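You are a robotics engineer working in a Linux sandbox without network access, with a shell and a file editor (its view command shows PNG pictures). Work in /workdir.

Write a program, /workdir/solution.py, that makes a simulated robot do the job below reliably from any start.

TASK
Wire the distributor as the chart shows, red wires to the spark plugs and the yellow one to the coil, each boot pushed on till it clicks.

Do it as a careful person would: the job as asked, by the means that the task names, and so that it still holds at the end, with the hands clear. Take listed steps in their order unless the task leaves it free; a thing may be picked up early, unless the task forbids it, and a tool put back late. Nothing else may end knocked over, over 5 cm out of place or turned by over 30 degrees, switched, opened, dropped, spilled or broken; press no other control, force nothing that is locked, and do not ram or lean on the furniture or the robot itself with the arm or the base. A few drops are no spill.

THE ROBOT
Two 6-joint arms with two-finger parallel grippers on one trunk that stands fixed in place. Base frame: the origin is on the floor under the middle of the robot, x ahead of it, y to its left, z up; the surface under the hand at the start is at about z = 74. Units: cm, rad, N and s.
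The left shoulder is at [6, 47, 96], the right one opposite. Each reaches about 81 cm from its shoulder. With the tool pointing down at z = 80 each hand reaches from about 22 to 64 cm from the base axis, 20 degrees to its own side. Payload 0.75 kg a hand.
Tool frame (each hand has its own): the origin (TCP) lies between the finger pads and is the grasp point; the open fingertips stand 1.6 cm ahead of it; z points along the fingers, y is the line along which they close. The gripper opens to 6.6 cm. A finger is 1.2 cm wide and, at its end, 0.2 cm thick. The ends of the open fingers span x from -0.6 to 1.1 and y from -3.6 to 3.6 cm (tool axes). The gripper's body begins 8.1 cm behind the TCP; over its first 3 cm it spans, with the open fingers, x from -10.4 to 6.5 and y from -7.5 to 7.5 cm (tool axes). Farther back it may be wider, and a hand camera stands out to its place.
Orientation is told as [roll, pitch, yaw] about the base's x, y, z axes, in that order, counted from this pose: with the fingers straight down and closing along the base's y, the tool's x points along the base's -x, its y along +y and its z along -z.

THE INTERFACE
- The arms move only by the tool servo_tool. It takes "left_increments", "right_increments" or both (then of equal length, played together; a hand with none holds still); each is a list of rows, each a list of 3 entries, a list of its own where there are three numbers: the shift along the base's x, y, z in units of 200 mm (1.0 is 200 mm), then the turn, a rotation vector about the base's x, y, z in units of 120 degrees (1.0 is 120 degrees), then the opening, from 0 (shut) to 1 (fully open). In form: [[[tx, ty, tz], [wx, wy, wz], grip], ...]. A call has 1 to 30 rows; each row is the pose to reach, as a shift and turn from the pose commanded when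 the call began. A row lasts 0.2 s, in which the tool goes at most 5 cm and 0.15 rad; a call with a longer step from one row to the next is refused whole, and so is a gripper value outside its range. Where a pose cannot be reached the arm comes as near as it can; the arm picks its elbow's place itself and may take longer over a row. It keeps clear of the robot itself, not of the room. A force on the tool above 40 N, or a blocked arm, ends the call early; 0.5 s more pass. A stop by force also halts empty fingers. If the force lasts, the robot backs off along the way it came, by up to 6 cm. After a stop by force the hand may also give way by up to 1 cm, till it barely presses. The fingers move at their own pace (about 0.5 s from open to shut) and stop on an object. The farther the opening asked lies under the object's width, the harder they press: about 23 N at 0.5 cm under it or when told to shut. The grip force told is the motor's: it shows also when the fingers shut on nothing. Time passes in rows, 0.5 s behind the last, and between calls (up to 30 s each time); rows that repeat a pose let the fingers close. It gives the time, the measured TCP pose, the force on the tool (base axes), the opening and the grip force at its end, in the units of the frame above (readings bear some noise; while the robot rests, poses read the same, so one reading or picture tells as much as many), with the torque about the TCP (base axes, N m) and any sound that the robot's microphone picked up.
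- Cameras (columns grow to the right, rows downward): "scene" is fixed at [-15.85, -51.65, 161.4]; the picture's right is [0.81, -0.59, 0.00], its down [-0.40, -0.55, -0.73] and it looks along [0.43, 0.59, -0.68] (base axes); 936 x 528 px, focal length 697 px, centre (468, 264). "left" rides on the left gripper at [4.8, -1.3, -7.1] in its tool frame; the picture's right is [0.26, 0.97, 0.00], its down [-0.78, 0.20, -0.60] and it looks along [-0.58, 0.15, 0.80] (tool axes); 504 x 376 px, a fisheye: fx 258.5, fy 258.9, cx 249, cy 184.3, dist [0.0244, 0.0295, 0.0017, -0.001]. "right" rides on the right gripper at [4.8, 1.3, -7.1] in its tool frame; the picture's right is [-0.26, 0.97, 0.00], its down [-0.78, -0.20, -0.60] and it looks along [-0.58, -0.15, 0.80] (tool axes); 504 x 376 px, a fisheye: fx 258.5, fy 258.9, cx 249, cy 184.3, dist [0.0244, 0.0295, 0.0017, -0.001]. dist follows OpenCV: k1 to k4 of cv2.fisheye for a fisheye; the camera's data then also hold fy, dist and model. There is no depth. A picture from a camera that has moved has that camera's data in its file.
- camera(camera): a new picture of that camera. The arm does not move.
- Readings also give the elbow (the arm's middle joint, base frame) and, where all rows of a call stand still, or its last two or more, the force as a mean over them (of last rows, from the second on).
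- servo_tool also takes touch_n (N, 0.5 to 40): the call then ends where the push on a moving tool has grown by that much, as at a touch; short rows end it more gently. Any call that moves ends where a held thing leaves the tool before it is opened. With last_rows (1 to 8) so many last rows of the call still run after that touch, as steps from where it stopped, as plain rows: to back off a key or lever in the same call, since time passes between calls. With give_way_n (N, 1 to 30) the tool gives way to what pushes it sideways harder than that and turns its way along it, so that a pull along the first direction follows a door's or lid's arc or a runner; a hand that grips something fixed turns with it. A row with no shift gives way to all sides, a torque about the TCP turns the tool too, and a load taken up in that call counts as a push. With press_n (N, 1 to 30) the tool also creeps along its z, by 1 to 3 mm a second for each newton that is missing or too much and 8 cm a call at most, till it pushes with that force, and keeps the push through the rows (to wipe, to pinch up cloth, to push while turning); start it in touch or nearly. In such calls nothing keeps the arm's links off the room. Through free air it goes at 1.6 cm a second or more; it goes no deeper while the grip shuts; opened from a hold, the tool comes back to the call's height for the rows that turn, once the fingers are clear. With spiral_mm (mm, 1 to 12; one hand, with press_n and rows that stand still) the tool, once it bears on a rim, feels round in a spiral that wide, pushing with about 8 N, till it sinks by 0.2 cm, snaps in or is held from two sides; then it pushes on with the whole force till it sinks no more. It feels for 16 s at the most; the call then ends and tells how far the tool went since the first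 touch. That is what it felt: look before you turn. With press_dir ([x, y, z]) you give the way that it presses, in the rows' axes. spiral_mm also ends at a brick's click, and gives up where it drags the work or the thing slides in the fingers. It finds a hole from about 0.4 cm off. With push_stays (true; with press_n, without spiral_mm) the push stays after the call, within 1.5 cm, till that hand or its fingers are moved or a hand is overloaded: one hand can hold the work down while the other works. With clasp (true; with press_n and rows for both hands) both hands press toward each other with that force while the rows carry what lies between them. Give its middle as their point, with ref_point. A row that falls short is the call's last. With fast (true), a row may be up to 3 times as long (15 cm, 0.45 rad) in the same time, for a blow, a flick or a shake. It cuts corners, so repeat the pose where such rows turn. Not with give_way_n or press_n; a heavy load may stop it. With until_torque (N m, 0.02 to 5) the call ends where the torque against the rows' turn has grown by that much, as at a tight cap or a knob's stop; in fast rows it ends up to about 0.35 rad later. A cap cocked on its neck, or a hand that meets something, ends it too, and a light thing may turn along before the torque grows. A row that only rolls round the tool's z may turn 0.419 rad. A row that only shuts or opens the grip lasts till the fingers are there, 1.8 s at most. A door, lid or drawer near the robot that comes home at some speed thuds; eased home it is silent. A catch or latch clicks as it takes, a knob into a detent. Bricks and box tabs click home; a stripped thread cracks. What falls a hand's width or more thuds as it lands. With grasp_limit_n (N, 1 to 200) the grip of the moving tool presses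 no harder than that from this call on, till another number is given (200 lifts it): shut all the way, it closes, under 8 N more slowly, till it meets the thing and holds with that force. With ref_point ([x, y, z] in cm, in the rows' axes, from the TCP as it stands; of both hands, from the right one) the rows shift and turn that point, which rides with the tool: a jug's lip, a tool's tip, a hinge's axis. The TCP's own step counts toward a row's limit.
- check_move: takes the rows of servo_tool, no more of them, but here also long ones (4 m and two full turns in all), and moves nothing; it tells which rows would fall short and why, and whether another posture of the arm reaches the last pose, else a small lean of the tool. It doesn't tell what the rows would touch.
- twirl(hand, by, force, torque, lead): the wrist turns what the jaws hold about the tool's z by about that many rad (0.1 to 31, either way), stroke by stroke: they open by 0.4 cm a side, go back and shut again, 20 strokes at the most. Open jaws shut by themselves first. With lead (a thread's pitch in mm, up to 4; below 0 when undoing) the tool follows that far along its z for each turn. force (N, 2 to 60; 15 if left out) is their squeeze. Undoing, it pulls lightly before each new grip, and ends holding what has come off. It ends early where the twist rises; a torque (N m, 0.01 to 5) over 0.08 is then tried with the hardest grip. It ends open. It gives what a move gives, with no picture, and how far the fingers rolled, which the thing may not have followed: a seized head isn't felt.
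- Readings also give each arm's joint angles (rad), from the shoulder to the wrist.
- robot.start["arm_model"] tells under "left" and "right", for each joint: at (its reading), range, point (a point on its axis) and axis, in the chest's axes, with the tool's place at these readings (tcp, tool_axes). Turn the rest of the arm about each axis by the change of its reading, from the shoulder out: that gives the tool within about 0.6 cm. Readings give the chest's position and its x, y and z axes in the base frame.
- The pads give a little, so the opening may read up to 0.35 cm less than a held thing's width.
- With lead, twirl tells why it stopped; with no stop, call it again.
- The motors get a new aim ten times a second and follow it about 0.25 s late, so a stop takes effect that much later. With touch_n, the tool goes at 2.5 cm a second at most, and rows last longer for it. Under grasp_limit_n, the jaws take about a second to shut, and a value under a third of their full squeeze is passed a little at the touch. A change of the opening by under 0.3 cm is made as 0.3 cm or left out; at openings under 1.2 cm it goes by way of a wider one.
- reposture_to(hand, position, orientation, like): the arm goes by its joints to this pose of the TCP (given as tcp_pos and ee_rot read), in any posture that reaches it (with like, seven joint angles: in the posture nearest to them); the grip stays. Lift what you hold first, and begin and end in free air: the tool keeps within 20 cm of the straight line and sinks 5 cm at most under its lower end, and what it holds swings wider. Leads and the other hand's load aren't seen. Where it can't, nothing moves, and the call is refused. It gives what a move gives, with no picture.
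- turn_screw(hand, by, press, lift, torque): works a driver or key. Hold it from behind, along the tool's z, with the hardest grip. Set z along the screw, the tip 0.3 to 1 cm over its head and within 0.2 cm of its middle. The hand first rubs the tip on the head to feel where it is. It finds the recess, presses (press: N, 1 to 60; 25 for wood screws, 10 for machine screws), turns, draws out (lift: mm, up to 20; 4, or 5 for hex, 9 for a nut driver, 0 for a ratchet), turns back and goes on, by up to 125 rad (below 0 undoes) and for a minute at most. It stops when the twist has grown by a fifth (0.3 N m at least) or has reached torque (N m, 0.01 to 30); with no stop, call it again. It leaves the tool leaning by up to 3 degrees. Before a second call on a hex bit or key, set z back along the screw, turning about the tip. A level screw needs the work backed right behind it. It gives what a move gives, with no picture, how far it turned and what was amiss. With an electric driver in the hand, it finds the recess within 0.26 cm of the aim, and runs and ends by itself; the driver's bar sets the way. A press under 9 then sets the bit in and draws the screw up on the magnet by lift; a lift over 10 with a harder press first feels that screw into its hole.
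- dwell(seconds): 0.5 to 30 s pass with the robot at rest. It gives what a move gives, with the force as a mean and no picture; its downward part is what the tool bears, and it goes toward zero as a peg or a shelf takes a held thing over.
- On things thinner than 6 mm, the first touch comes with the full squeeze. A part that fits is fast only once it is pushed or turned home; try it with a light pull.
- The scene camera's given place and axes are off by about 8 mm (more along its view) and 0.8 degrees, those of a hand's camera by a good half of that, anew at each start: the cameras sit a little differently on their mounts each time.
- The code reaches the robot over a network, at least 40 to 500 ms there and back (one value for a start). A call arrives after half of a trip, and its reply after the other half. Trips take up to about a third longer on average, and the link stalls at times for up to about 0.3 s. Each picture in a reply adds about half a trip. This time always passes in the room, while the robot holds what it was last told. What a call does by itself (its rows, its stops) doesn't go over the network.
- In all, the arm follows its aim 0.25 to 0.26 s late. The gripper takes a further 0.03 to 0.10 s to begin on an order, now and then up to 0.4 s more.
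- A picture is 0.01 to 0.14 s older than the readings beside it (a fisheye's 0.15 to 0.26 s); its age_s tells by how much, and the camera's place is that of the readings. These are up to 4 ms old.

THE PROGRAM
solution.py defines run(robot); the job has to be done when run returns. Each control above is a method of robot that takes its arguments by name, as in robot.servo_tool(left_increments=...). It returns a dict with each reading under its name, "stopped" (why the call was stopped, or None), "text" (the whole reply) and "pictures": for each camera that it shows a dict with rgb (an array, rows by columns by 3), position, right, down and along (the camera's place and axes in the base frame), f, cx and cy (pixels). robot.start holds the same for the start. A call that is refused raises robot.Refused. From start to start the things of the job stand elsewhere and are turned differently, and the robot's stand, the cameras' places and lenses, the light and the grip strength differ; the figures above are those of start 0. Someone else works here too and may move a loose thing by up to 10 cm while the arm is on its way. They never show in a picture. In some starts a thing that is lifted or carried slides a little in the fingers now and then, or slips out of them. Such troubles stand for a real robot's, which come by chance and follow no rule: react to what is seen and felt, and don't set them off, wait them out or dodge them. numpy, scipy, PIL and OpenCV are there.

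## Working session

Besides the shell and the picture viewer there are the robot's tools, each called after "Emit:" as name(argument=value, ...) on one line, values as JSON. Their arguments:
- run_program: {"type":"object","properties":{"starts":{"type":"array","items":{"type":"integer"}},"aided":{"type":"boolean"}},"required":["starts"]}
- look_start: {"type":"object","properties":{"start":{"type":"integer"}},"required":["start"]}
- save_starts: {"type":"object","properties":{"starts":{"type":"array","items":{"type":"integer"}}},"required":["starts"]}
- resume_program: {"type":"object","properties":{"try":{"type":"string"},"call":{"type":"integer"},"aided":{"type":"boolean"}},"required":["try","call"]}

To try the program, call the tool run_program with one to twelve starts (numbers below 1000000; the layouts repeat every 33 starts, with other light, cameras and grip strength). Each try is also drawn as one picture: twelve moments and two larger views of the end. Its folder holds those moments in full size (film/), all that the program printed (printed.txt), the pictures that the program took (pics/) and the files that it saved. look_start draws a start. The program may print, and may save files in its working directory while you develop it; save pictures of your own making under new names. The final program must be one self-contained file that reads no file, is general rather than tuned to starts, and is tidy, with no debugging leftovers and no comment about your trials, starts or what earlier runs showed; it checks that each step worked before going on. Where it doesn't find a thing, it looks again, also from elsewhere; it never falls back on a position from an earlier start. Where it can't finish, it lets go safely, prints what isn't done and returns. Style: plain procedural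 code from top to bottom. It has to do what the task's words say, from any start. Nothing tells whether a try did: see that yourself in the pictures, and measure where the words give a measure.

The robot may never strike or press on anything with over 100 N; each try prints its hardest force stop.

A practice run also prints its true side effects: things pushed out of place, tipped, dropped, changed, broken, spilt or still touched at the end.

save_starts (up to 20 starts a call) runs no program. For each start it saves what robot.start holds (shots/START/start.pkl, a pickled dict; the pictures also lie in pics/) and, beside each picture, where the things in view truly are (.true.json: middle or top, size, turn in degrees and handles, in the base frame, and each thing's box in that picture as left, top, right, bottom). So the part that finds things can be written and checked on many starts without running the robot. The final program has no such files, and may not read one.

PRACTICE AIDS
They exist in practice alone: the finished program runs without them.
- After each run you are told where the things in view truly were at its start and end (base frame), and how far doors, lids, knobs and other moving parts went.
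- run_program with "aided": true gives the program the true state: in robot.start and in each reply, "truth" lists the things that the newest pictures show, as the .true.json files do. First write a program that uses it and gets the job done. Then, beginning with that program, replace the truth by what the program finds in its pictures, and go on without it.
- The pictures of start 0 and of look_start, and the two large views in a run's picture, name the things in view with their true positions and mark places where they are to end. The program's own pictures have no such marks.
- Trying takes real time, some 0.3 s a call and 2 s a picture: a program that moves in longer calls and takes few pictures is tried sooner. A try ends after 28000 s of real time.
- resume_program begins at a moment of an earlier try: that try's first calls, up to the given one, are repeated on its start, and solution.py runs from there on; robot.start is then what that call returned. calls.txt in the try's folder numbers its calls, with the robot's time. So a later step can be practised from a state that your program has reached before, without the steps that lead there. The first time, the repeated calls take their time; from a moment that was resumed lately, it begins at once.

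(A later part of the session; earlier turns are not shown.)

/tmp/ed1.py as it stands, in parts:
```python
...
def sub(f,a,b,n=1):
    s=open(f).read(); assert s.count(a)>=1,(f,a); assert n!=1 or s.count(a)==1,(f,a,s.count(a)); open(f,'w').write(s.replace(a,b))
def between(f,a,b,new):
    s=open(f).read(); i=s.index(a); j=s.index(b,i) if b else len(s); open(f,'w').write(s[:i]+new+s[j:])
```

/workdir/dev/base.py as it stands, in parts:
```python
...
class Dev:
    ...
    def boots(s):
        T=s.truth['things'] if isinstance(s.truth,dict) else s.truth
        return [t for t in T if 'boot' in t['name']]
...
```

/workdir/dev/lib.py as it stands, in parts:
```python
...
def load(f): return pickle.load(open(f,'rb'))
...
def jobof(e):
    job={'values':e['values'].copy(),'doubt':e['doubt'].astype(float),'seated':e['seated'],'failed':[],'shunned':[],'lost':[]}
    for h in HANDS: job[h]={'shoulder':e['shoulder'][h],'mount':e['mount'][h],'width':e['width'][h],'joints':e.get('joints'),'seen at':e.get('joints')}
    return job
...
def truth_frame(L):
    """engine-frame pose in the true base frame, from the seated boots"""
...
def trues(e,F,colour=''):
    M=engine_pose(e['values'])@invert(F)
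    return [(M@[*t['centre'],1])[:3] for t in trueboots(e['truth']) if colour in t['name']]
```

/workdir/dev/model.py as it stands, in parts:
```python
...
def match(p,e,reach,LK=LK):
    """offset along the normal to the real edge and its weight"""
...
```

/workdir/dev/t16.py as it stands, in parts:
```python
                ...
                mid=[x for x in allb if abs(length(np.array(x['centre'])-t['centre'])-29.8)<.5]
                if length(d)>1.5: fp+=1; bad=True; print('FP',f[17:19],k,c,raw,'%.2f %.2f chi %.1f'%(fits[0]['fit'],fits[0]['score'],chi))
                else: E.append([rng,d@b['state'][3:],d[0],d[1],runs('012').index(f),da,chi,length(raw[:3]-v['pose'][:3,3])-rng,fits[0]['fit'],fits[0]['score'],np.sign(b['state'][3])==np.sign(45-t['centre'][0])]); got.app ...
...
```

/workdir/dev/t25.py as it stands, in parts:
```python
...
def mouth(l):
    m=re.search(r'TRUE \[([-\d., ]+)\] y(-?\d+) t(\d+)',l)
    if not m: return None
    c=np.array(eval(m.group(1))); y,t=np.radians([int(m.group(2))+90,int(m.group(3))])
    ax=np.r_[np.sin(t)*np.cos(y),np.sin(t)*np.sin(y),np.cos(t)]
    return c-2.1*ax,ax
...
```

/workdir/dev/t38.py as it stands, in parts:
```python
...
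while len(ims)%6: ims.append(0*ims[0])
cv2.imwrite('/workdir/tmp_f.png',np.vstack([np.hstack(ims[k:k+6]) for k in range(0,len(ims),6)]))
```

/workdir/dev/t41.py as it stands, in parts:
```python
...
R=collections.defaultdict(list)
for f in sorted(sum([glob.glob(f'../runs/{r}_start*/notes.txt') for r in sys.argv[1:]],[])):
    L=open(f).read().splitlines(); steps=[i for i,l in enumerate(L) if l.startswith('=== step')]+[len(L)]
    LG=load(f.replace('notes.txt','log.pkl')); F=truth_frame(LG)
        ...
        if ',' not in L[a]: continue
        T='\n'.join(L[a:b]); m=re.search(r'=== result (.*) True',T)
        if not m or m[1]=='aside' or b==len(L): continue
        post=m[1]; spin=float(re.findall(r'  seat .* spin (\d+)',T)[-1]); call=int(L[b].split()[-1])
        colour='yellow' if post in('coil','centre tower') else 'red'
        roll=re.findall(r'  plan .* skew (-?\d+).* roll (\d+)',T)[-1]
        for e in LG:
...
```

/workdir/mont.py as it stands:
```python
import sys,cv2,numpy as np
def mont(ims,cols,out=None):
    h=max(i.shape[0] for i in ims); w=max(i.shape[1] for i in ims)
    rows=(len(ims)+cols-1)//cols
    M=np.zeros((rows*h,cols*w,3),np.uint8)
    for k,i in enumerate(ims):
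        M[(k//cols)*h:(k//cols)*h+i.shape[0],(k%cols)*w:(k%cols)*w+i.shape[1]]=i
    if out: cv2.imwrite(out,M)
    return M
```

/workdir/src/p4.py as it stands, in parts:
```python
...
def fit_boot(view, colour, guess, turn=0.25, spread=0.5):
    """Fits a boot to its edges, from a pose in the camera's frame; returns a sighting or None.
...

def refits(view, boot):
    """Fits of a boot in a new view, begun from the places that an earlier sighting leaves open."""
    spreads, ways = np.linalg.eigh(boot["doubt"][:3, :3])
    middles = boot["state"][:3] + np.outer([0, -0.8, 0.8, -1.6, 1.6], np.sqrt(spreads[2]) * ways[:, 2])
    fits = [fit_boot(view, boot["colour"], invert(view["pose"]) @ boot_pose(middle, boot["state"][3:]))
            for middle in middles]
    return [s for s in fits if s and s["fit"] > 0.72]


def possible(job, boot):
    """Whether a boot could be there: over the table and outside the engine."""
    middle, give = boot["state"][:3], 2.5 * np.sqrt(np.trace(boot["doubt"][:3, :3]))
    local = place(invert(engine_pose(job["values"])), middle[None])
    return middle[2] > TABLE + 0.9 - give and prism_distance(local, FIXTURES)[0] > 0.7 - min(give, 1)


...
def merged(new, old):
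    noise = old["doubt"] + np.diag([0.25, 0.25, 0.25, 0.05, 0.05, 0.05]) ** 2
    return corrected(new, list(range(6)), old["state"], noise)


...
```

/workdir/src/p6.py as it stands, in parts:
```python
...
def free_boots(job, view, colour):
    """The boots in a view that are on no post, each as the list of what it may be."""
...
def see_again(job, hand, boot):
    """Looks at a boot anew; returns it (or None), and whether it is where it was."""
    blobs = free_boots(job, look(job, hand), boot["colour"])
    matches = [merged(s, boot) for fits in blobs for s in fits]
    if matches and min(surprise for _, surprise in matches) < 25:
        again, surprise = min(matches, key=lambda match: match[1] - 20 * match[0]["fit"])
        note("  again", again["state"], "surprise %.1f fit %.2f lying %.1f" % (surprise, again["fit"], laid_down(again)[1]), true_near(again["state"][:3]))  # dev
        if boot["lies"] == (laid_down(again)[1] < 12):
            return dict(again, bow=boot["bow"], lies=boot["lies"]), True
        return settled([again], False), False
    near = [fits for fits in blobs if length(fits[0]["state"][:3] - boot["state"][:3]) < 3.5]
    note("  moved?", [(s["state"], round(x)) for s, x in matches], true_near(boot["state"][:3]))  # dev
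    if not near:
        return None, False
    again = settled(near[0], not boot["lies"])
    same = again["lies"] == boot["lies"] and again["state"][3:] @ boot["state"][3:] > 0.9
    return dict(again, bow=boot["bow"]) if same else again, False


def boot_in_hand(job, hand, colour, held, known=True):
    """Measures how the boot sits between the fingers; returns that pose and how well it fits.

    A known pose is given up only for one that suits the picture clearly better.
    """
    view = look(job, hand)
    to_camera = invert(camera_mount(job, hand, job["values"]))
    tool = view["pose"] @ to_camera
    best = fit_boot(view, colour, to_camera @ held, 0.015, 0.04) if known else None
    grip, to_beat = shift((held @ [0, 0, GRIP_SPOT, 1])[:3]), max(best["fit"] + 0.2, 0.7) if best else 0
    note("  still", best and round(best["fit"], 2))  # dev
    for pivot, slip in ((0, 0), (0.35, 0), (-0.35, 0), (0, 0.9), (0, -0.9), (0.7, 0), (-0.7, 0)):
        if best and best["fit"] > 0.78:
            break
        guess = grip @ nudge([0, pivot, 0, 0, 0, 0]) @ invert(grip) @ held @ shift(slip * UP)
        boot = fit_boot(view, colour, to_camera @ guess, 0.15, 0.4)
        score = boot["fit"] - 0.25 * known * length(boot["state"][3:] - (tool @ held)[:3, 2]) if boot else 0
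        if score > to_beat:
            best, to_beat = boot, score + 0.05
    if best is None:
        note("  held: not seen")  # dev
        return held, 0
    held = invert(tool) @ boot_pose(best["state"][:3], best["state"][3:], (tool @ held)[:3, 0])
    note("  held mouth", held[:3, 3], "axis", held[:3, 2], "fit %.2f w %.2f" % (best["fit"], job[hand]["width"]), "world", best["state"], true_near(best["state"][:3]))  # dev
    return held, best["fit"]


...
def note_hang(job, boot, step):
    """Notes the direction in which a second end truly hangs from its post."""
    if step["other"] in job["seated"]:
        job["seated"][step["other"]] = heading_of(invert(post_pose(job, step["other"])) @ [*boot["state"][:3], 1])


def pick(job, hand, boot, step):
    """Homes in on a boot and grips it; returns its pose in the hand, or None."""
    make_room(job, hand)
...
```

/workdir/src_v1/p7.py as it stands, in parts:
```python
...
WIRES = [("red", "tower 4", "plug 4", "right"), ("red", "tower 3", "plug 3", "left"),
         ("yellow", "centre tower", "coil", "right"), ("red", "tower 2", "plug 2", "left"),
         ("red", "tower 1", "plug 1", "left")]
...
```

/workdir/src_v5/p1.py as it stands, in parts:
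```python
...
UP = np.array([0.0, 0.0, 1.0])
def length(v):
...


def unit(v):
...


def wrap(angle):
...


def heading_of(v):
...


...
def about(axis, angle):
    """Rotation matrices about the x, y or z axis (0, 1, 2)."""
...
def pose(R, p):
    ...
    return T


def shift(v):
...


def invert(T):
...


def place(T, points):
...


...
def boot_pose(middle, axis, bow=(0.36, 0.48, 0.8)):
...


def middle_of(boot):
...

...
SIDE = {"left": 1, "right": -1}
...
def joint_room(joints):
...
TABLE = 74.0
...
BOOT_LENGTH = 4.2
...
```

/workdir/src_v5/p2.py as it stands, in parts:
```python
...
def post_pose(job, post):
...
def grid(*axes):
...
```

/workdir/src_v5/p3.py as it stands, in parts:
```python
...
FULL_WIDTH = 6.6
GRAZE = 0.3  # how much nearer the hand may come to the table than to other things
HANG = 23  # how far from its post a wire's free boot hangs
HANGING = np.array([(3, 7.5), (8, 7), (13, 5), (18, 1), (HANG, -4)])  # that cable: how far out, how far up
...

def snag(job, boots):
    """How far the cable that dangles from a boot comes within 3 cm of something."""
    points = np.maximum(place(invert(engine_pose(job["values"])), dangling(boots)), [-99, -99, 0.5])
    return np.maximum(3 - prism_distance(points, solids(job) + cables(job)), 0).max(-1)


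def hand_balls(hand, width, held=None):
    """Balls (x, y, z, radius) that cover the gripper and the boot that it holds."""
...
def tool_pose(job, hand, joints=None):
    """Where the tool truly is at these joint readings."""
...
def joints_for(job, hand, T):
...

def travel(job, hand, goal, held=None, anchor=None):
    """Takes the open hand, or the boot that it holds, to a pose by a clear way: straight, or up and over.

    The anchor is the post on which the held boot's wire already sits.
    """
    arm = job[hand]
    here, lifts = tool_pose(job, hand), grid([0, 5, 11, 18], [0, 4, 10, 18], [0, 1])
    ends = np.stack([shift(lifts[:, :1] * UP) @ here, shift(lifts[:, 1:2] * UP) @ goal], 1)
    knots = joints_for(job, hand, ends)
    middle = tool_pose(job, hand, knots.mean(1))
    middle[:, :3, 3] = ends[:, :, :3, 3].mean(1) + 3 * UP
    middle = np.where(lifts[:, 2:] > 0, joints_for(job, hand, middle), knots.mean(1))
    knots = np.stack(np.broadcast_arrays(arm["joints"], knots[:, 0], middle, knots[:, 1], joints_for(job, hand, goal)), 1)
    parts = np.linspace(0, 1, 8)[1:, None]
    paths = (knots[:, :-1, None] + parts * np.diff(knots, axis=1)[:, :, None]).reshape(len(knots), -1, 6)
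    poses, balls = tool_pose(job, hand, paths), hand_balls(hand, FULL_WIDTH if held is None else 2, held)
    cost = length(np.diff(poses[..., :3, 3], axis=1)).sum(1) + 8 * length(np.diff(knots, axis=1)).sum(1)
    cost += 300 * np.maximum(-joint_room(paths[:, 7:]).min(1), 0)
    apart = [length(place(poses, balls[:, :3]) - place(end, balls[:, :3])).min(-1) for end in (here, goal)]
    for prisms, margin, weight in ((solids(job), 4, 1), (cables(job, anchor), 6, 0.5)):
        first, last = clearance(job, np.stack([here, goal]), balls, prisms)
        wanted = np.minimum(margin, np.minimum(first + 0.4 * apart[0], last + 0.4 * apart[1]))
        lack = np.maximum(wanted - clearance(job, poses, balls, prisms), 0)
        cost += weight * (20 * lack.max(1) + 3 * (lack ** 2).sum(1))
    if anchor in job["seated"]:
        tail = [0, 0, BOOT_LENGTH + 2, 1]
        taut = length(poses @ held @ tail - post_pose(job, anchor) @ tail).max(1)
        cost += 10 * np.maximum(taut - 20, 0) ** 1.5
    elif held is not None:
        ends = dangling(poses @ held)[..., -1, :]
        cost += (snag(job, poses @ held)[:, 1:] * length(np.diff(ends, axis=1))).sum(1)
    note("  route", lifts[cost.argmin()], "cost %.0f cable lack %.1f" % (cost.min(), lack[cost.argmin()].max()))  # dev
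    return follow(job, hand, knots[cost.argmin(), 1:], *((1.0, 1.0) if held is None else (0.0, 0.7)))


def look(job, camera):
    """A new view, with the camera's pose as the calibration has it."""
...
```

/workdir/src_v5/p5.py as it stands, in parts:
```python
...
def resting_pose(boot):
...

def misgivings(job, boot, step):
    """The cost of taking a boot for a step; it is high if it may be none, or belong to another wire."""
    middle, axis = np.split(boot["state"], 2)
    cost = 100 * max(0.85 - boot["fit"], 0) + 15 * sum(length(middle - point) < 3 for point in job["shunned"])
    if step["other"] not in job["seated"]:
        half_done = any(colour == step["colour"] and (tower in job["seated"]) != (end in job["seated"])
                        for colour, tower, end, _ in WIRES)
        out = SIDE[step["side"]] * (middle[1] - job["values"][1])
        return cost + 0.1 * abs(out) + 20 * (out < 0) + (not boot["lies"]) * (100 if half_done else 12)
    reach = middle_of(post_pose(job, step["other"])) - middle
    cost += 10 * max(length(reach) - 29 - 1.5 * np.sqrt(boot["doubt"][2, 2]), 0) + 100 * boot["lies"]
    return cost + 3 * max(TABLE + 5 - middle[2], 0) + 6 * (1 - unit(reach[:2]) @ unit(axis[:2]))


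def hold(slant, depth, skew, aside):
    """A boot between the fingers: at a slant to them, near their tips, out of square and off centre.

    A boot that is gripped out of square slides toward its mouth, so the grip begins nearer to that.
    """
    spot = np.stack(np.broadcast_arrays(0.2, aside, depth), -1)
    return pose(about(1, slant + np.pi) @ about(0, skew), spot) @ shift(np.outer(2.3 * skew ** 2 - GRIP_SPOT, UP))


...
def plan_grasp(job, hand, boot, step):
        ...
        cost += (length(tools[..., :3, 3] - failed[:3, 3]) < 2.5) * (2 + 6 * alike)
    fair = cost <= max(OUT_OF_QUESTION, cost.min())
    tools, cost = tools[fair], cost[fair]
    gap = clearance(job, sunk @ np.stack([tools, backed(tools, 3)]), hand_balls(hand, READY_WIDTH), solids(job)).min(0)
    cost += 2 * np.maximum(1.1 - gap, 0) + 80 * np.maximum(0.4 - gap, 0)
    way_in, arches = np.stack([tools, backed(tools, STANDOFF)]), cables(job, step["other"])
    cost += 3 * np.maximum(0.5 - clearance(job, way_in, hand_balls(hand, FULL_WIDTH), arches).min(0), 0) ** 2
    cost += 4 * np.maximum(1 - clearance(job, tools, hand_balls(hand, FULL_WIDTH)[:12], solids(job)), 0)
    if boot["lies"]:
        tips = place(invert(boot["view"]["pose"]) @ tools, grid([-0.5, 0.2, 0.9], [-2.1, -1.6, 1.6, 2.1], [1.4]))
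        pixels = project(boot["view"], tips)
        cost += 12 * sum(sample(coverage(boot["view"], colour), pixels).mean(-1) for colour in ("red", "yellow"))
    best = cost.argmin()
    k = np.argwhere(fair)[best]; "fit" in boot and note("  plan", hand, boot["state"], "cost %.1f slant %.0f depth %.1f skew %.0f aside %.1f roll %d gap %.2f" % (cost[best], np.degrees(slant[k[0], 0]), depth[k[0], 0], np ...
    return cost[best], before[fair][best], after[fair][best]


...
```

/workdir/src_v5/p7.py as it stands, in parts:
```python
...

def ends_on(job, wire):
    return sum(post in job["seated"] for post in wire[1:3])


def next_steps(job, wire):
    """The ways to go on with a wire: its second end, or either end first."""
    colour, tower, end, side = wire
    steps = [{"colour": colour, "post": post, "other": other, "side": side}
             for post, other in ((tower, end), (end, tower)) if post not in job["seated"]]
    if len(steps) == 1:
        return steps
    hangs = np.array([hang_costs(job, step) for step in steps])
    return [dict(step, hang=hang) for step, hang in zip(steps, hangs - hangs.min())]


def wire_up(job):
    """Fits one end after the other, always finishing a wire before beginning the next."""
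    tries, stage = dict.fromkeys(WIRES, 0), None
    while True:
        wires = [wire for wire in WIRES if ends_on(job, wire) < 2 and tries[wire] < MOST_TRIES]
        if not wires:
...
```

```bash
cd /workdir/dev && cat > t42.py <<'E'
from lib import *
import re
ims=[]
for f in sorted(sum([glob.glob(f'../runs/{r}_start*/notes.txt') for r in ('023','025')],[])):
    L=open(f).read().splitlines(); steps=[i for i,l in enumerate(L) if l.startswith('=== step')]+[len(L)]
    for n,(a,b) in enumerate(zip(steps,steps[1:])):
        if ',' not in L[a]: continue
        T='\n'.join(L[a:b]); m=re.search(r'=== result (.*) True',T)
        if not m or m[1] not in('plug 1','plug 2','plug 3'): continue
        if m[1]=='plug 3' and sum(i[0]=='plug 3' for i in ims)>=3: continue
        LG=load(f.replace('notes.txt','log.pkl')); c0,c1=int(L[a].split()[-1]),int(L[b].split()[-1])
        S=[e for e in LG if c0<e['call']<=c1]; k=[i for i,e in enumerate(S) if e['camera']=='scene'][0]
        row=[]
        for e in (S[k-1],S[k],S[k+1],S[-1]):
            im=cv2.imdecode(e['png'],1)
            if e['camera']=='scene': im=im[:400,100:636]
            im=cv2.resize(im,(375,280),interpolation=cv2.INTER_AREA); cv2.putText(im,'%s %s %d'%(f.split('/')[2],m[1],e['call']),(2,270),0,.55,(0,255,255),2); row.append(im)
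        ims.append((m[1],np.hstack(row)))
        print(f,[l for l in L[a:b] if re.match('  (seat|upright|route|held)',l)][2:7])
ims.sort(key=lambda i:i[0])
cv2.imwrite('/workdir/tmp_f.png',np.vstack([i[1] for i in ims]))
E
python t42.py | cut -c1-600
```

```text
../runs/023_start10/notes.txt ['  route [0 0 1] cost 47 cable lack 0.0', '  held mouth [ 1.54 -0.05  2.51] axis [-0.56 -0.   -0.83] fit 0.86 w 1.67 world [54.94 44.69 75.14 -0.75  0.61  0.25] TRUE [55.8, 44.2, 74.9] y-127 t89', '  seat plug 1 spin 180 cost 1.2 [-0.29  0.5   1.49 -0.67  1.2   1.88] cable 0.0', '  upright 0.0 16.0 16.0 0.55 cost -5.8 snag 0.0', '  route [0 4 1] cost 100 cable lack 0.0']
../runs/023_start12/notes.txt ['  route [0 0 0] cost 19 cable lack 0.0', '  route [0 0 1] cost 41 cable lack 0.0', '  held mouth [1.27 0.04 2.27] axis [-0.68 -0.02 -0.74] fit 0.86 w 1.68 world [57.16 34.48 75.07 -0.98 -0.2   0.09] TRUE [57.5, 34.1, 74.9] y-79 t91', '  seat plug 3 spin 200 cost 3.0 [-0.67  0.72  1.19 -0.73  0.88  1.31] cable 1.9', '  upright 0.0 16.0 16.0 0.55 cost -5.8 snag 0.0']
../runs/023_start14/notes.txt ['  route [0 4 0] cost 38 cable lack 0.0', '  held mouth [ 1.28 -0.03  1.63] axis [-0.81 -0.01 -0.59] fit 0.92 w 1.70 world [24.85 35.73 75.3   0.99  0.16  0.02] TRUE [25.5, 35.2, 75.0] y-82 t90', '  seat plug 3 spin 120 cost 1.6 [-1.02  0.96  0.86  0.89  1.63 -1.94] cable 0.7', '  upright 0.0 16.0 16.0 0.55 cost -5.8 snag 0.0', '  route [0 0 1] cost 55 cable lack 0.0']
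../runs/023_start16/notes.txt ['  route [0 0 1] cost 41 cable lack 0.0', '  held mouth [1.2  0.06 2.02] axis [-0.67  0.   -0.74] fit 0.86 w 1.68 world [59.74 33.91 74.92 -0.99 -0.06  0.1 ] TRUE [59.7, 33.7, 75.0] y-86 t90', '  seat plug 3 spin 200 cost 2.0 [-0.59  0.89  0.85 -0.73  1.06  1.27] cable 0.9', '  upright 0.0 16.0 16.0 0.55 cost -5.8 snag 0.0', '  route [18  0  1] cost 61 cable lack 0.0']
../runs/023_start18/notes.txt ['  route [0 0 0] cost 22 cable lack 0.0', '  route [0 0 1] cost 51 cable lack 0.0', '  route [0 0 0] cost 20 cable lack 0.0', '  route [0 0 0] cost 34 cable lack 0.0', '  route [0 0 1] cost 54 cable lack 0.0']
../runs/025_start27/notes.txt ['  held mouth [1.25 0.03 2.08] axis [-0.73  0.01 -0.69] fit 1.00 w 1.61 world [56.24 45.06 74.66 -0.89  0.45  0.01] TRUE [56.5, 45.2, 74.9] y-117 t91', '  seat plug 1 spin 190 cost 3.9 [-0.21  0.49  1.63 -0.95  1.15  1.99] cable 1.0', '  upright 0.0 30.0 16.0 0.55 cost -4.9 snag 0.0', '  route [ 0 10  1] cost 105 cable lack 0.0', '  route [0 0 0] cost 28 cable lack 0.0']
```

View /workdir/tmp_f.png

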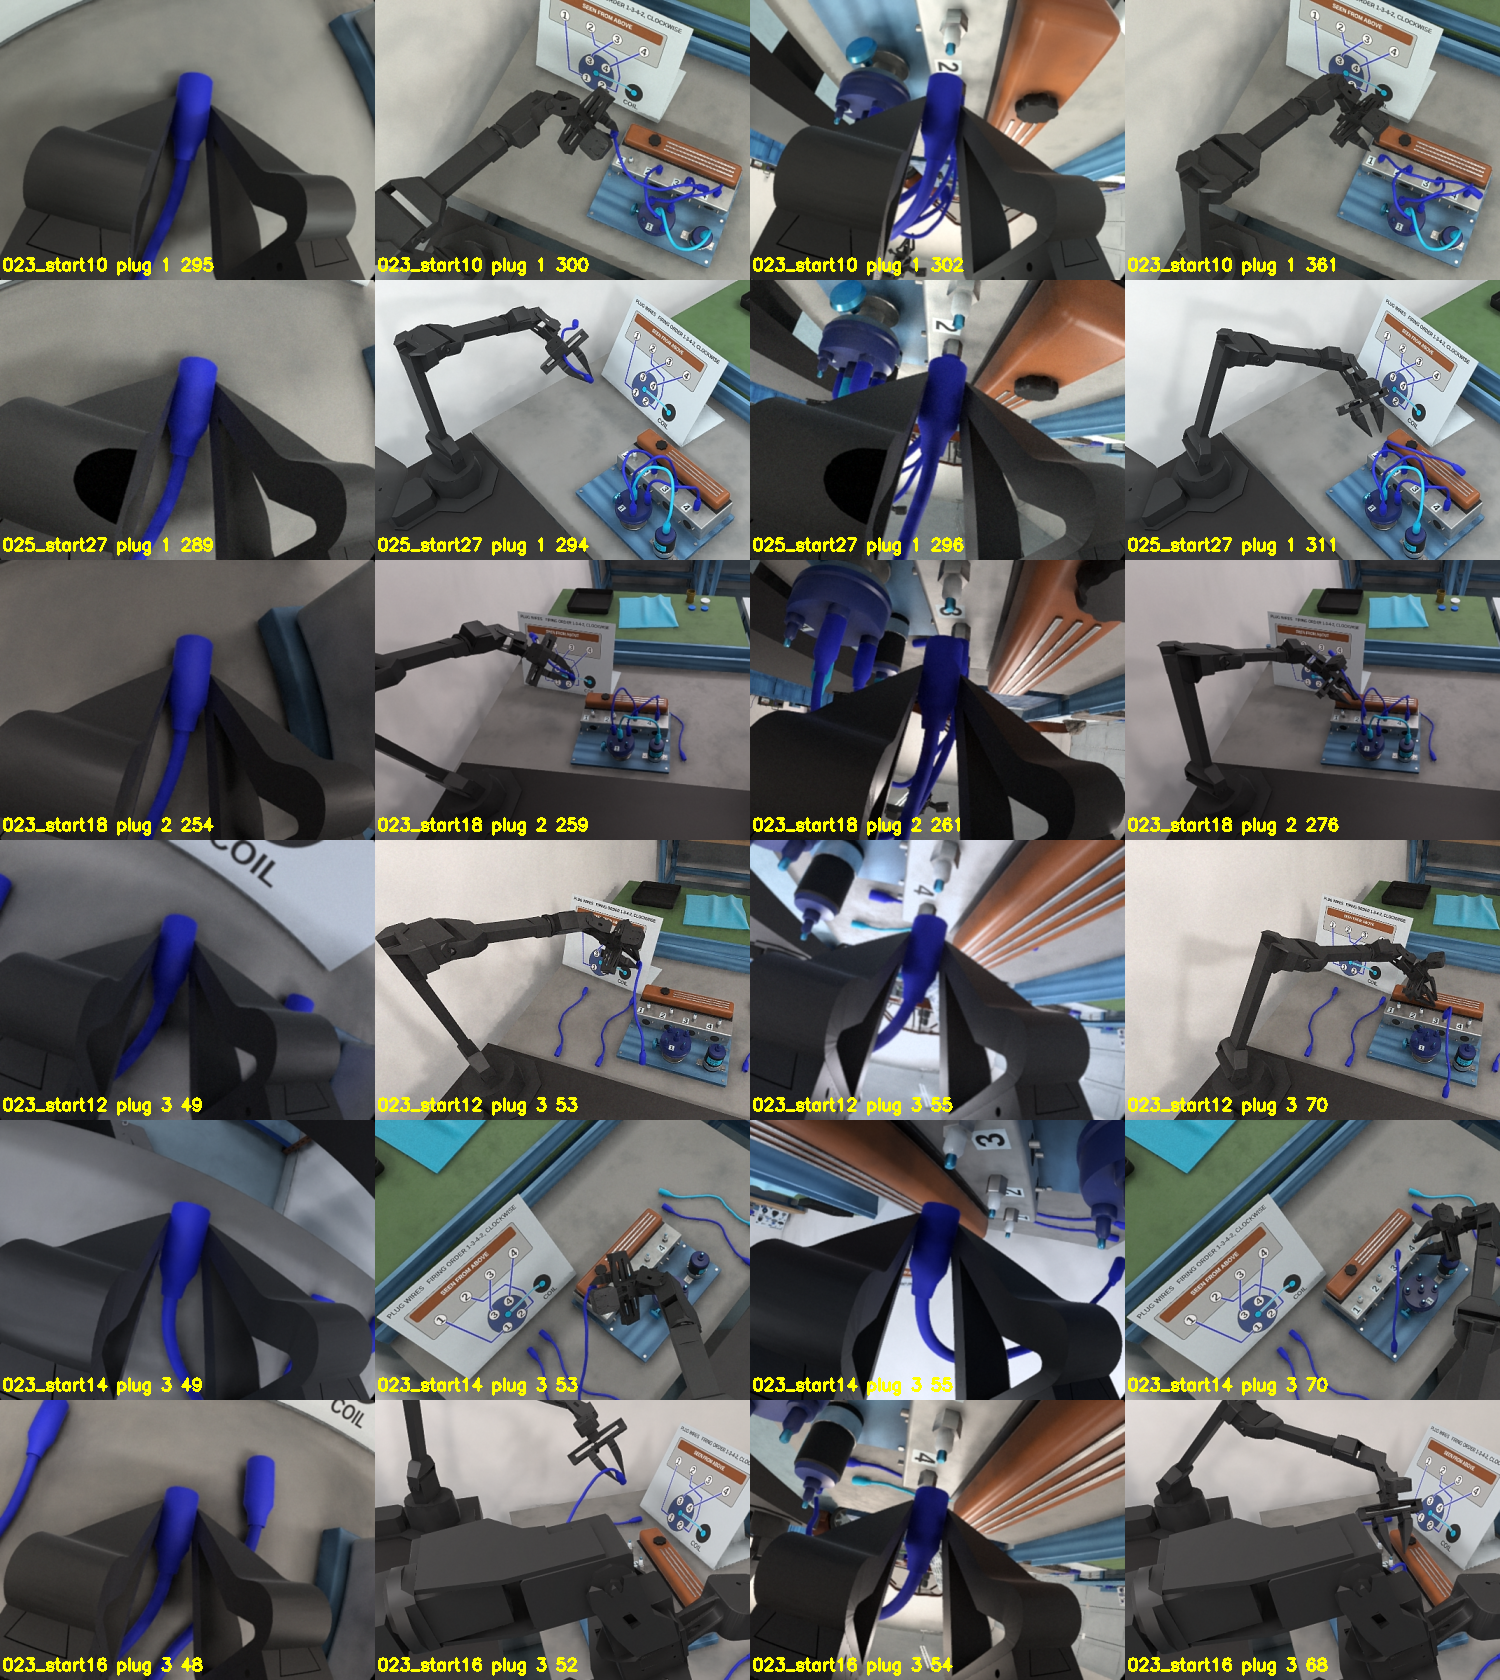

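```bash
cd /workdir/dev && cat > t43.py <<'E'
from lib import *
import re
out=[]
def arr(s): return np.array(s.replace(',',' ').split(),float)
for f in sorted(sum([glob.glob(f'../runs/{r}_start*/notes.txt') for r in sys.argv[1:]],[])):
    L=open(f).read().splitlines(); steps=[i for i,l in enumerate(L) if l.startswith('=== step')]+[len(L)]
    LG=load(f.replace('notes.txt','log.pkl')); F=truth_frame(LG)
    for n,(a,b) in enumerate(zip(steps,steps[1:])):
        if ',' not in L[a]: continue
        T='\n'.join(L[a:b]); m=re.search(r'=== result (.*) True',T)
        if not m or m[1]=='aside' or b==len(L): continue
        post=m[1]; spin=float(re.findall(r'  seat .* spin (\d+)',T)[-1]); c0,call=int(L[a].split()[-1]),int(L[b].split()[-1])
        colour='yellow' if post in('coil','centre tower') else 'red'
        skew,roll=map(float,re.findall(r'  plan .* skew (-?\d+).* roll (\d+)',T)[-1]); err=None
        for e in LG:
            if e['call']<call or not e['truth']: continue
            posts=np.array([middle_of(post_pose(e,p)) for p in e['seated']])
            C=[c for c in trues(e,F,colour) if length(posts-c).min()>1 and c[2]>75.6]
            if C: err=round(np.degrees(wrap(heading_of(C[0]-post_pose(e,post)[:3,3])-np.radians(spin)))); break
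        S=[e for e in LG if c0<e['call']<=call]; k=[i for i,e in enumerate(S) if e['camera']=='scene'][0]; e=S[k-1]; hand=e['camera']; job=jobof(e)
        ax=arr(re.search(r'held mouth.*axis \[(.*?)\]',T)[1]); ax=unit(ax)
        U=T[T.index('  upright'):]; lifts=arr(re.search(r'route \[(.*?)\]',U)[1]); mm=re.search(r'miss.* at \[(.*?)\]',U)
        gj=arr(mm[1]); here,goal=tool_pose(job,hand),tool_pose(job,hand,gj)
        ends=np.stack([shift(lifts[0]*UP)@here,shift(lifts[1]*UP)@goal]); kn=joints_for(job,hand,ends); mid=tool_pose(job,hand,kn.mean(0)); mid[:3,3]=ends[:,:3,3].mean(0)+3*UP
        kn=np.array([job[hand]['joints'],kn[0],joints_for(job,hand,mid) if lifts[2] else kn.mean(0),kn[1],gj])
        path=(kn[:-1,None]+np.linspace(0,1,8)[1:,None]*np.diff(kn,axis=0)[:,None]).reshape(-1,6); P=tool_pose(job,hand,path)
        away=unit(np.cross([0,1,0],ax)); away*=np.sign(away[2]); g=-P[:,2,:3]
        side=np.sign(g[-1,1])
        ga,gy=g@away,g[:,1]*side
        out.append((ga[7:21].min(),gy[7:21].min(),err,post,f.split('/')[2],roll,skew,lifts,ga[6:22:2],gy[6:22:2]))
out.sort(key=lambda r:r[0])
for r in out[:26]: print('%.2f %.2f'%r[:2],*r[2:])
print(len(out))
for r in out[26:]:
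    if r[2] is not None and abs(r[2])>24: print('%.2f %.2f'%r[:2],*r[2:])
E
python t43.py 023 025 | cut -c1-220
```

```text
-0.20 -0.86 -140 plug 2 023_start18 290.0 -27.0 [5. 0. 1.] [ 1.    0.91  0.63  0.26 -0.06 -0.2  -0.11  0.17] [-0.01 -0.42 -0.76 -0.86 -0.66 -0.24  0.22  0.54]
-0.17 -0.87 106 plug 1 025_start27 290.0 -14.0 [ 0. 10.  1.] [ 1.    0.91  0.64  0.28 -0.03 -0.17 -0.08  0.18] [-0.   -0.41 -0.76 -0.87 -0.68 -0.27  0.18  0.49]
-0.13 -0.73 88 plug 1 023_start10 290.0 -27.0 [0. 4. 1.] [ 0.97  0.88  0.63  0.29  0.   -0.13 -0.06  0.18] [-0.01 -0.39 -0.67 -0.73 -0.53 -0.18  0.21  0.49]
0.01 -0.69 32 plug 3 023_start8 290.0 -14.0 [18. 18.  1.] [1.   0.92 0.72 0.44 0.19 0.03 0.03 0.17] [-0.02 -0.37 -0.62 -0.69 -0.54 -0.23  0.16  0.49]
0.10 0.11 -15 tower 3 025_start19 70.0 0.0 [18.  0.  1.] [1.   0.97 0.87 0.72 0.54 0.36 0.2  0.1 ] [-0.03  0.24  0.47  0.62  0.68  0.63  0.49  0.27]
0.11 -0.66 9 centre tower 023_start12 290.0 -14.0 [18. 18.  1.] [1.   0.95 0.8  0.59 0.37 0.19 0.11 0.17] [-0.02 -0.31 -0.56 -0.66 -0.58 -0.3   0.09  0.48]
0.16 0.05 5 tower 4 025_start25 290.0 0.0 [0. 0. 1.] [1.   0.97 0.91 0.82 0.69 0.53 0.35 0.16] [0.01 0.09 0.16 0.24 0.32 0.39 0.44 0.49]
0.17 -0.03 -7 tower 4 023_start16 290.0 0.0 [0. 0. 1.] [1.   0.97 0.9  0.8  0.67 0.51 0.34 0.17] [-0.02 -0.03 -0.    0.06  0.16  0.27  0.38  0.49]
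0.17 0.04 3 coil 023_start8 70.0 0.0 [18. 18.  1.] [1.   0.99 0.95 0.86 0.72 0.55 0.36 0.17] [-0.03  0.13  0.32  0.51  0.66  0.73  0.68  0.49]
0.17 -0.18 17 plug 3 025_start26 70.0 0.0 [0. 0. 1.] [1.   0.97 0.88 0.75 0.59 0.43 0.28 0.17] [-0.01 -0.12 -0.18 -0.17 -0.08  0.08  0.28  0.48]
0.17 -0.38 5 plug 3 023_start3 70.0 0.0 [0. 0. 1.] [1.   0.96 0.86 0.71 0.53 0.36 0.24 0.17] [-0.03 -0.22 -0.35 -0.38 -0.29 -0.08  0.2   0.49]
0.17 -0.28 154 tower 1 023_start4 70.0 0.0 [0. 0. 1.] [1.   0.97 0.87 0.73 0.57 0.42 0.28 0.17] [-0.02 -0.19 -0.28 -0.25 -0.12  0.08  0.3   0.5 ]
0.17 -0.01 14 tower 4 023_start3 290.0 -27.0 [0. 0. 0.] [1.   0.98 0.91 0.81 0.68 0.52 0.35 0.17] [-0.01  0.01  0.06  0.13  0.23  0.33  0.43  0.52]
0.17 -0.29 -17 tower 1 023_start6 70.0 0.0 [0. 0. 1.] [1.   0.96 0.88 0.75 0.59 0.43 0.29 0.17] [-0.05 -0.2  -0.28 -0.27 -0.15  0.04  0.27  0.49]
0.17 -0.24 28 centre tower 025_start27 290.0 0.0 [0. 0. 1.] [1.   0.95 0.85 0.71 0.56 0.41 0.28 0.17] [-0.02 -0.18 -0.24 -0.2  -0.07  0.11  0.31  0.51]
0.17 -0.25 -5 centre tower 025_start28 290.0 0.0 [0. 0. 0.] [1.   0.97 0.89 0.77 0.62 0.46 0.31 0.17] [-0.03 -0.16 -0.24 -0.24 -0.15  0.01  0.23  0.47]
0.17 0.08 8 coil 025_start21 70.0 0.0 [18. 18.  1.] [1.   0.99 0.94 0.85 0.72 0.56 0.36 0.17] [0.01 0.16 0.34 0.52 0.66 0.73 0.68 0.51]
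0.17 -0.24 12 tower 1 025_start43 70.0 0.0 [0. 0. 0.] [1.   0.97 0.88 0.76 0.61 0.46 0.31 0.17] [-0.02 -0.17 -0.24 -0.23 -0.13  0.04  0.25  0.49]
0.17 -0.03 6 tower 4 023_start7 290.0 -14.0 [0. 0. 1.] [1.   0.98 0.91 0.8  0.66 0.5  0.33 0.17] [-0.02 -0.02  0.01  0.08  0.19  0.31  0.42  0.51]
0.17 -0.09 -12 centre tower 025_start24 290.0 0.0 [0. 0. 1.] [1.   0.97 0.9  0.78 0.63 0.48 0.32 0.17] [ 0.01 -0.06 -0.09 -0.06  0.05  0.19  0.35  0.5 ]
0.17 0.04 -12 tower 4 023_start8 290.0 -14.0 [5. 0. 1.] [1.   0.98 0.92 0.83 0.7  0.55 0.37 0.17] [-0.01  0.09  0.19  0.28  0.37  0.44  0.49  0.51]
0.17 0.07 -5 plug 4 025_start37 70.0 14.0 [0. 0. 0.] [1.   0.98 0.92 0.82 0.68 0.53 0.35 0.17] [-0.03  0.17  0.34  0.48  0.58  0.61  0.59  0.52]
0.17 0.08 12 coil 025_start37 70.0 0.0 [18. 18.  1.] [1.   0.98 0.93 0.82 0.68 0.52 0.34 0.17] [-0.02  0.18  0.37  0.55  0.67  0.71  0.66  0.51]
0.17 -0.06 -3 centre tower 025_start26 290.0 0.0 [0. 0. 0.] [1.   0.98 0.92 0.82 0.68 0.52 0.35 0.17] [-0.01 -0.06 -0.06 -0.02  0.07  0.19  0.33  0.47]
0.17 -0.10 10 tower 1 025_start37 70.0 0.0 [0. 0. 1.] [1.   0.97 0.9  0.78 0.64 0.49 0.33 0.17] [-0.02 -0.09 -0.1  -0.06  0.04  0.18  0.34  0.5 ]
0.17 -0.21 15 plug 3 025_start51 70.0 0.0 [0. 0. 1.] [1.   0.96 0.87 0.74 0.58 0.42 0.28 0.17] [-0.04 -0.15 -0.21 -0.19 -0.09  0.07  0.27  0.48]
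120
0.18 0.07 32 coil 025_start22 70.0 14.0 [18. 18.  1.] [1.   0.99 0.94 0.84 0.71 0.55 0.36 0.18] [-0.02  0.16  0.35  0.52  0.65  0.71  0.67  0.51]
0.18 -0.27 52 tower 2 023_start4 70.0 0.0 [0. 0. 1.] [1.   0.97 0.87 0.72 0.56 0.4  0.27 0.18] [ 0.   -0.17 -0.26 -0.25 -0.14  0.05  0.27  0.49]
0.18 0.05 -25 tower 4 023_start4 290.0 -27.0 [5. 0. 1.] [1.   0.99 0.93 0.84 0.71 0.55 0.37 0.18] [0.   0.11 0.21 0.31 0.4  0.47 0.52 0.53]
0.18 0.07 25 plug 3 023_start16 290.0 0.0 [18.  0.  1.] [1.   0.98 0.92 0.82 0.68 0.53 0.36 0.18] [-0.02  0.16  0.32  0.45  0.53  0.57  0.56  0.5 ]
```

```bash
cd /workdir; python - <<'E'
exec(open('/tmp/ed1.py').read())
f='src/p3.py'
between(f,'def travel(','    parts = np.linspace(0, 1, 8)','''def routes(job, hand, goal):
    """Knots in joint space for many ways to a pose: straight, or up and over; tipping freely, or in one plane."""
    here = tool_pose(job, hand)
    rise, fall, kind = grid([0, 5, 11, 18], [0, 4, 10, 18], [0, 1, 2]).T[..., None]
    ends = np.stack([shift(rise * UP) @ here, shift(fall * UP) @ goal], 1)
    knots = joints_for(job, hand, ends)
    R = tool_pose(job, hand, knots.mean(1))[:, :3, :3]
    up = R @ unit(here[2, :3] + goal[2, :3])
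    righting = (kind == 2) * unit(np.cross(up, UP)) * np.arccos(np.clip(up[:, 2:], -1, 1))
    middle = pose(Rotation.from_rotvec(righting).as_matrix() @ R, ends[:, :, :3, 3].mean(1) + 3 * UP)
    middle = np.where(kind > 0, joints_for(job, hand, middle), knots.mean(1))
    first, last = job[hand]["joints"], joints_for(job, hand, goal)
    return np.stack(np.broadcast_arrays(first, knots[:, 0], middle, knots[:, 1], last), 1)


def travel(job, hand, goal, held=None, anchor=None):
    """Takes the open hand, or the boot that it holds, to a pose by the clearest way.

    The anchor is the post on which the held boot's wire already sits.  A cable without
    one must neither be dragged over things nor swing round the hand.
    """
    here, knots = tool_pose(job, hand), routes(job, hand, goal)
''')
sub(f,'''        cost += (snag(job, poses @ held)[:, 1:] * length(np.diff(ends, axis=1))).sum(1)
    note("  route", lifts[cost.argmin()], "cost %.0f cable lack %.1f" % (cost.min(), lack[cost.argmin()].max()))  # dev
''','''        cost += (snag(job, poses @ held)[:, 1:] * length(np.diff(ends, axis=1))).sum(1)
        swing = length(poses[..., 2, :3] - here[2, :3]) + length(poses[..., 2, :3] - goal[2, :3])
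        cost += 100 * np.maximum(swing.max(1) - swing[:, -1] - 0.4, 0)
        note("  swing %.2f room %.2f" % ((swing.max(1) - swing[:, -1])[cost.argmin()], joint_room(paths[cost.argmin(), 7:]).min()))  # dev
    note("  route", grid([0, 5, 11, 18], [0, 4, 10, 18], [0, 1, 2])[cost.argmin()], "cost %.0f cable lack %.1f" % (cost.min(), lack[cost.argmin()].max()))  # dev
''')
sub(f,'''def snag(''','''def tether(boot, other):
    """Points of the cable between two boots."""
    t, swell = np.linspace(0, 1, 21)[:, None], np.arange(0.5, 2.2, 0.1)[:, None, None]
    tails = [end[:3, 3] + BOOT_LENGTH * end[:3, 2] for end in (boot, other)]
    curves = tails[0] + t * t * (3 - 2 * t) * (tails[1] - tails[0])
    curves = curves + 3 * t * (1 - t) * swell * (10 * (1 - t) * boot[:3, 2] + 7 * t * other[:3, 2])
    return curves[np.abs(length(np.diff(curves, axis=1)).sum(1) - CABLE_LENGTH).argmin()]


def snag(''')
sub(f,'''HANG = 23''','''CABLE_LENGTH = 26
HANG = 23''')
f='src/p5.py'
sub(f,'''    if boot["lies"]:
        tips''','''    if step["other"] in job["seated"]:
        cable, body = tether(resting_pose(boot), post_pose(job, step["other"])), hand_balls(hand, FULL_WIDTH)[:12]
        apart = length(place(tools, body[:, :3])[:, :, None] - cable) - body[:, 3:]
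        cost += 8 * np.maximum(0.6 - apart.min((1, 2)), 0)
    if boot["lies"]:
        tips''')
between(f,'def misgivings(','def hold(','''def ends_on(job, wire):
    return sum(post in job["seated"] for post in wire[1:3])


def misgivings(job, boot, step):
    """The cost of taking a boot for a step; it is high if it may be none, or belong to another wire."""
    middle, axis = np.split(boot["state"], 2)
    states = [ends_on(job, wire) for wire in WIRES if wire[0] == step["colour"]]
    cost = 180 * max(0.85 - boot["fit"], 0) + 12 * sum(length(middle - point) < 3 for point in job["shunned"])
    if step["other"] not in job["seated"]:
        out = SIDE[step["side"]] * (middle[1] - job["values"][1])
        return cost + 0.1 * abs(out) + 20 * (out < 0) + (not boot["lies"]) * (100 if 1 in states else 12)
    reach = middle_of(post_pose(job, step["other"])) - middle
    cost += 10 * max(length(reach) - 29 - 1.5 * np.sqrt(boot["doubt"][2, 2]), 0)
    if 0 in states:
        cost += 100 * boot["lies"] + 3 * max(TABLE + 5 - middle[2], 0)
    return cost + 6 * (1 - unit(reach[:2]) @ unit(axis[:2]))


''')
between('src/p7.py','def ends_on(','def next_steps(','')
f='src/p4.py'
between(f,'def refits(','def possible(','''def refits(view, boot):
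    """Fits of a boot in a new view, begun from the poses that an earlier sighting leaves open."""
    middle, axis = np.split(boot["state"], 2)
    ray = unit(middle - boot["view"]["pose"][:3, 3])
    deep = 1.2 * ray * np.sqrt(ray @ boot["doubt"][:3, :3] @ ray)
    guesses = [boot_pose(middle + k * deep, axis - flip * (axis @ ray) * ray) for k in (0, -1, 1) for flip in (0, 2)]
    fits = [fit_boot(view, boot["colour"], invert(view["pose"]) @ guess) for guess in guesses]
    return [s for s in fits if s and s["fit"] > 0.72]


''')
f='src/p6.py'
sub(f,'''    blobs = free_boots(job, look(job, hand), boot["colour"])
    matches = [merged(s, boot) for fits in blobs for s in fits]
''','''    view = look(job, hand)
    blobs = free_boots(job, view, boot["colour"])
    matches = [merged(s, boot) for fits in [*blobs, refits(view, boot)] for s in fits]
''')
sub(f,'''            return dict(again, bow=boot["bow"], lies=boot["lies"]), True''','''            return dict(again, bow=boot["bow"], lies=boot["lies"], fit=max(again["fit"], boot["fit"])), True''')
E
cd dev; cat > t44.py <<'E'
from lib import *
import re
def arr(s): return np.array(s.replace(',',' ').split(),float)
follow=lambda *a,**k: True
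msgs=[]
note=lambda *a: msgs.append(' '.join(map(str,a)))
for f in sorted(sum([glob.glob(f'../runs/{r}_start*/notes.txt') for r in sys.argv[1:]],[])):
    L=open(f).read().splitlines(); steps=[i for i,l in enumerate(L) if l.startswith('=== step')]+[len(L)]
    LG=load(f.replace('notes.txt','log.pkl'))
    for n,(a,b) in enumerate(zip(steps,steps[1:])):
        if ',' not in L[a]: continue
        T='\n'.join(L[a:b]); m=re.search(r'=== result (.*) True',T)
        if not m or m[1]=='aside' or b==len(L): continue
        post=m[1]; c0,call=int(L[a].split()[-1]),int(L[b].split()[-1])
        skew,roll=map(float,re.findall(r'  plan .* skew (-?\d+).* roll (\d+)',T)[-1])
        S=[e for e in LG if c0<e['call']<=call]; k=[i for i,e in enumerate(S) if e['camera']=='scene'][0]; e=S[k-1]; hand=e['camera']; job=jobof(e)
        mm=re.search(r'held mouth \[(.*?)\] axis \[(.*?)\]',T); mo,ax=arr(mm[1]),unit(arr(mm[2]))
        H=hold(np.array([[.8]]),np.array([[1.]]),np.zeros(1),np.zeros(1))[0,0]@pose(about(2,np.radians(roll)),0*UP); held=boot_pose(mo+2.1*ax,ax,H[:3,0])
        U=T[T.index('  upright'):]; old=re.search(r'route (\[.*?\] cost \d+)',U)[1]; gj=arr(re.search(r'miss.* at \[(.*?)\]',U)[1])
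        msgs.clear(); travel(job,hand,tool_pose(job,hand,gj),held)
        if float(msgs[0].split()[1])>.45 or ' 2] cost' in msgs[1] and float(msgs[0].split()[3])<.1 or post in('plug 1','plug 2'): print(f.split('/')[2],post,old,'->',*msgs)
E
python t44.py 023 025
```

```text
  swing 0.26 room 0.15
  route [18  0  1] cost 160 cable lack 0.0Traceback (most recent call last):
  File "/workdir/dev/t44.py", line 20, in <module>
    msgs.clear(); travel(job,hand,tool_pose(job,hand,gj),held)
                  ~~~~~~^^^^^^^^^^^^^^^^^^^^^^^^^^^^^^^^^^^^^^
  File "/workdir/src/p3.py", line 221, in travel
    return follow(job, hand, knots[cost.argmin(), 1:], *((1.0, 1.0) if held is None else (0.0, 0.7)))
  File "/workdir/src/p3.py", line 155, in follow
    aims, lag = [], arm["joints"] - arm["aim"]
                                    ~~~^^^^^^^
KeyError: 'aim'
```

```bash
cd /workdir/dev; sed -i 's/^follow=lambda \*a,\*\*k: True/import lib\nlib.follow=lambda *a,**k: True/; s/^note=lambda/lib.note=lambda/' t44.py; python t44.py 023 025
```

```text
023_start10 plug 1 [0 4 1] cost 100 ->   swing 1.17 room 0.32   route [0 0 1] cost 180 cable lack 0.0
023_start18 plug 2 [5 0 1] cost 72 ->   swing 1.42 room 0.07   route [5 0 1] cost 176 cable lack 0.0
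023_start8 plug 3 [18 18  1] cost 337 ->   swing 1.03 room 0.55   route [18 18  1] cost 397 cable lack 0.0
025_start21 tower 3 [18  4  1] cost 77 ->   swing 0.09 room 0.05   route [18  4  2] cost 74 cable lack 0.0
025_start27 plug 1 [ 0 10  1] cost 105 ->   swing 1.27 room 0.26   route [0 0 1] cost 198 cable lack 0.0
025_start28 tower 3 [5 4 1] cost 130 ->   swing 0.09 room 0.00   route [5 4 2] cost 130 cable lack 0.3
```

```bash
cd /workdir/dev; cat >> t44.py <<'E'
        if post in('plug 1','plug 2') or float(msgs[0].split()[1])>.6:
            K=routes(job,hand,tool_pose(job,hand,gj)); print(K[1],K[2,2])
E
python t44.py 023 025
```

```text
023_start10 plug 1 [0 4 1] cost 100 ->   swing 1.17 room 0.32   route [0 0 1] cost 180 cable lack 0.0
[[ 0.17  0.65  1.94 -1.61  0.48 -0.83]
 [ 0.17  0.65  1.94 -1.61  0.48 -0.83]
 [ 0.03  0.22  1.99 -1.09  0.74  0.66]
 [-0.28  0.02  1.81 -0.6   0.88  2.07]
 [-0.28  0.02  1.81 -0.6   0.88  2.07]] [-0.31  0.62  1.17  0.13  1.63 -0.44]
023_start18 plug 2 [5 0 1] cost 72 ->   swing 1.42 room 0.07   route [5 0 1] cost 176 cable lack 0.0
[[-0.26  0.55  2.22 -2.67  0.34 -0.19]
 [-0.26  0.55  2.22 -2.67  0.34 -0.19]
 [-0.09  0.16  2.34 -1.75  0.77  1.26]
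 [-0.24 -0.09  2.01 -0.8   0.94  2.36]
 [-0.24 -0.09  2.01 -0.8   0.94  2.36]] [-0.52  0.5   1.37  0.24  1.56 -0.7 ]
023_start8 plug 3 [18 18  1] cost 337 ->   swing 1.03 room 0.55   route [18 18  1] cost 397 cable lack 0.0
[[ 0.11  0.82  1.54 -1.28  0.55 -1.33]
 [ 0.11  0.82  1.54 -1.28  0.55 -1.33]
 [-0.01  0.4   1.71 -1.01  0.75  0.33]
 [-0.22  0.18  1.64 -0.7   0.91  1.9 ]
 [-0.22  0.18  1.64 -0.7   0.91  1.9 ]] [-0.26  1.12  0.2   0.14  2.17 -0.52]
025_start21 tower 3 [18  4  1] cost 77 ->   swing 0.09 room 0.05   route [18  4  2] cost 74 cable lack 0.0
025_start27 plug 1 [ 0 10  1] cost 105 ->   swing 1.27 room 0.26   route [0 0 1] cost 198 cable lack 0.0
[[ 0.13  0.66  1.95 -1.91  0.4  -0.78]
 [ 0.13  0.66  1.95 -1.91  0.4  -0.78]
 [ 0.25  0.26  2.07 -1.41  0.84  0.96]
 [ 0.2   0.04  1.87 -0.87  1.18  2.47]
 [ 0.2   0.04  1.87 -0.87  1.18  2.47]] [-0.18  0.56  1.27  0.2   1.56 -0.5 ]
025_start28 tower 3 [5 4 1] cost 130 ->   swing 0.09 room 0.00   route [5 4 2] cost 130 cable lack 0.3
```

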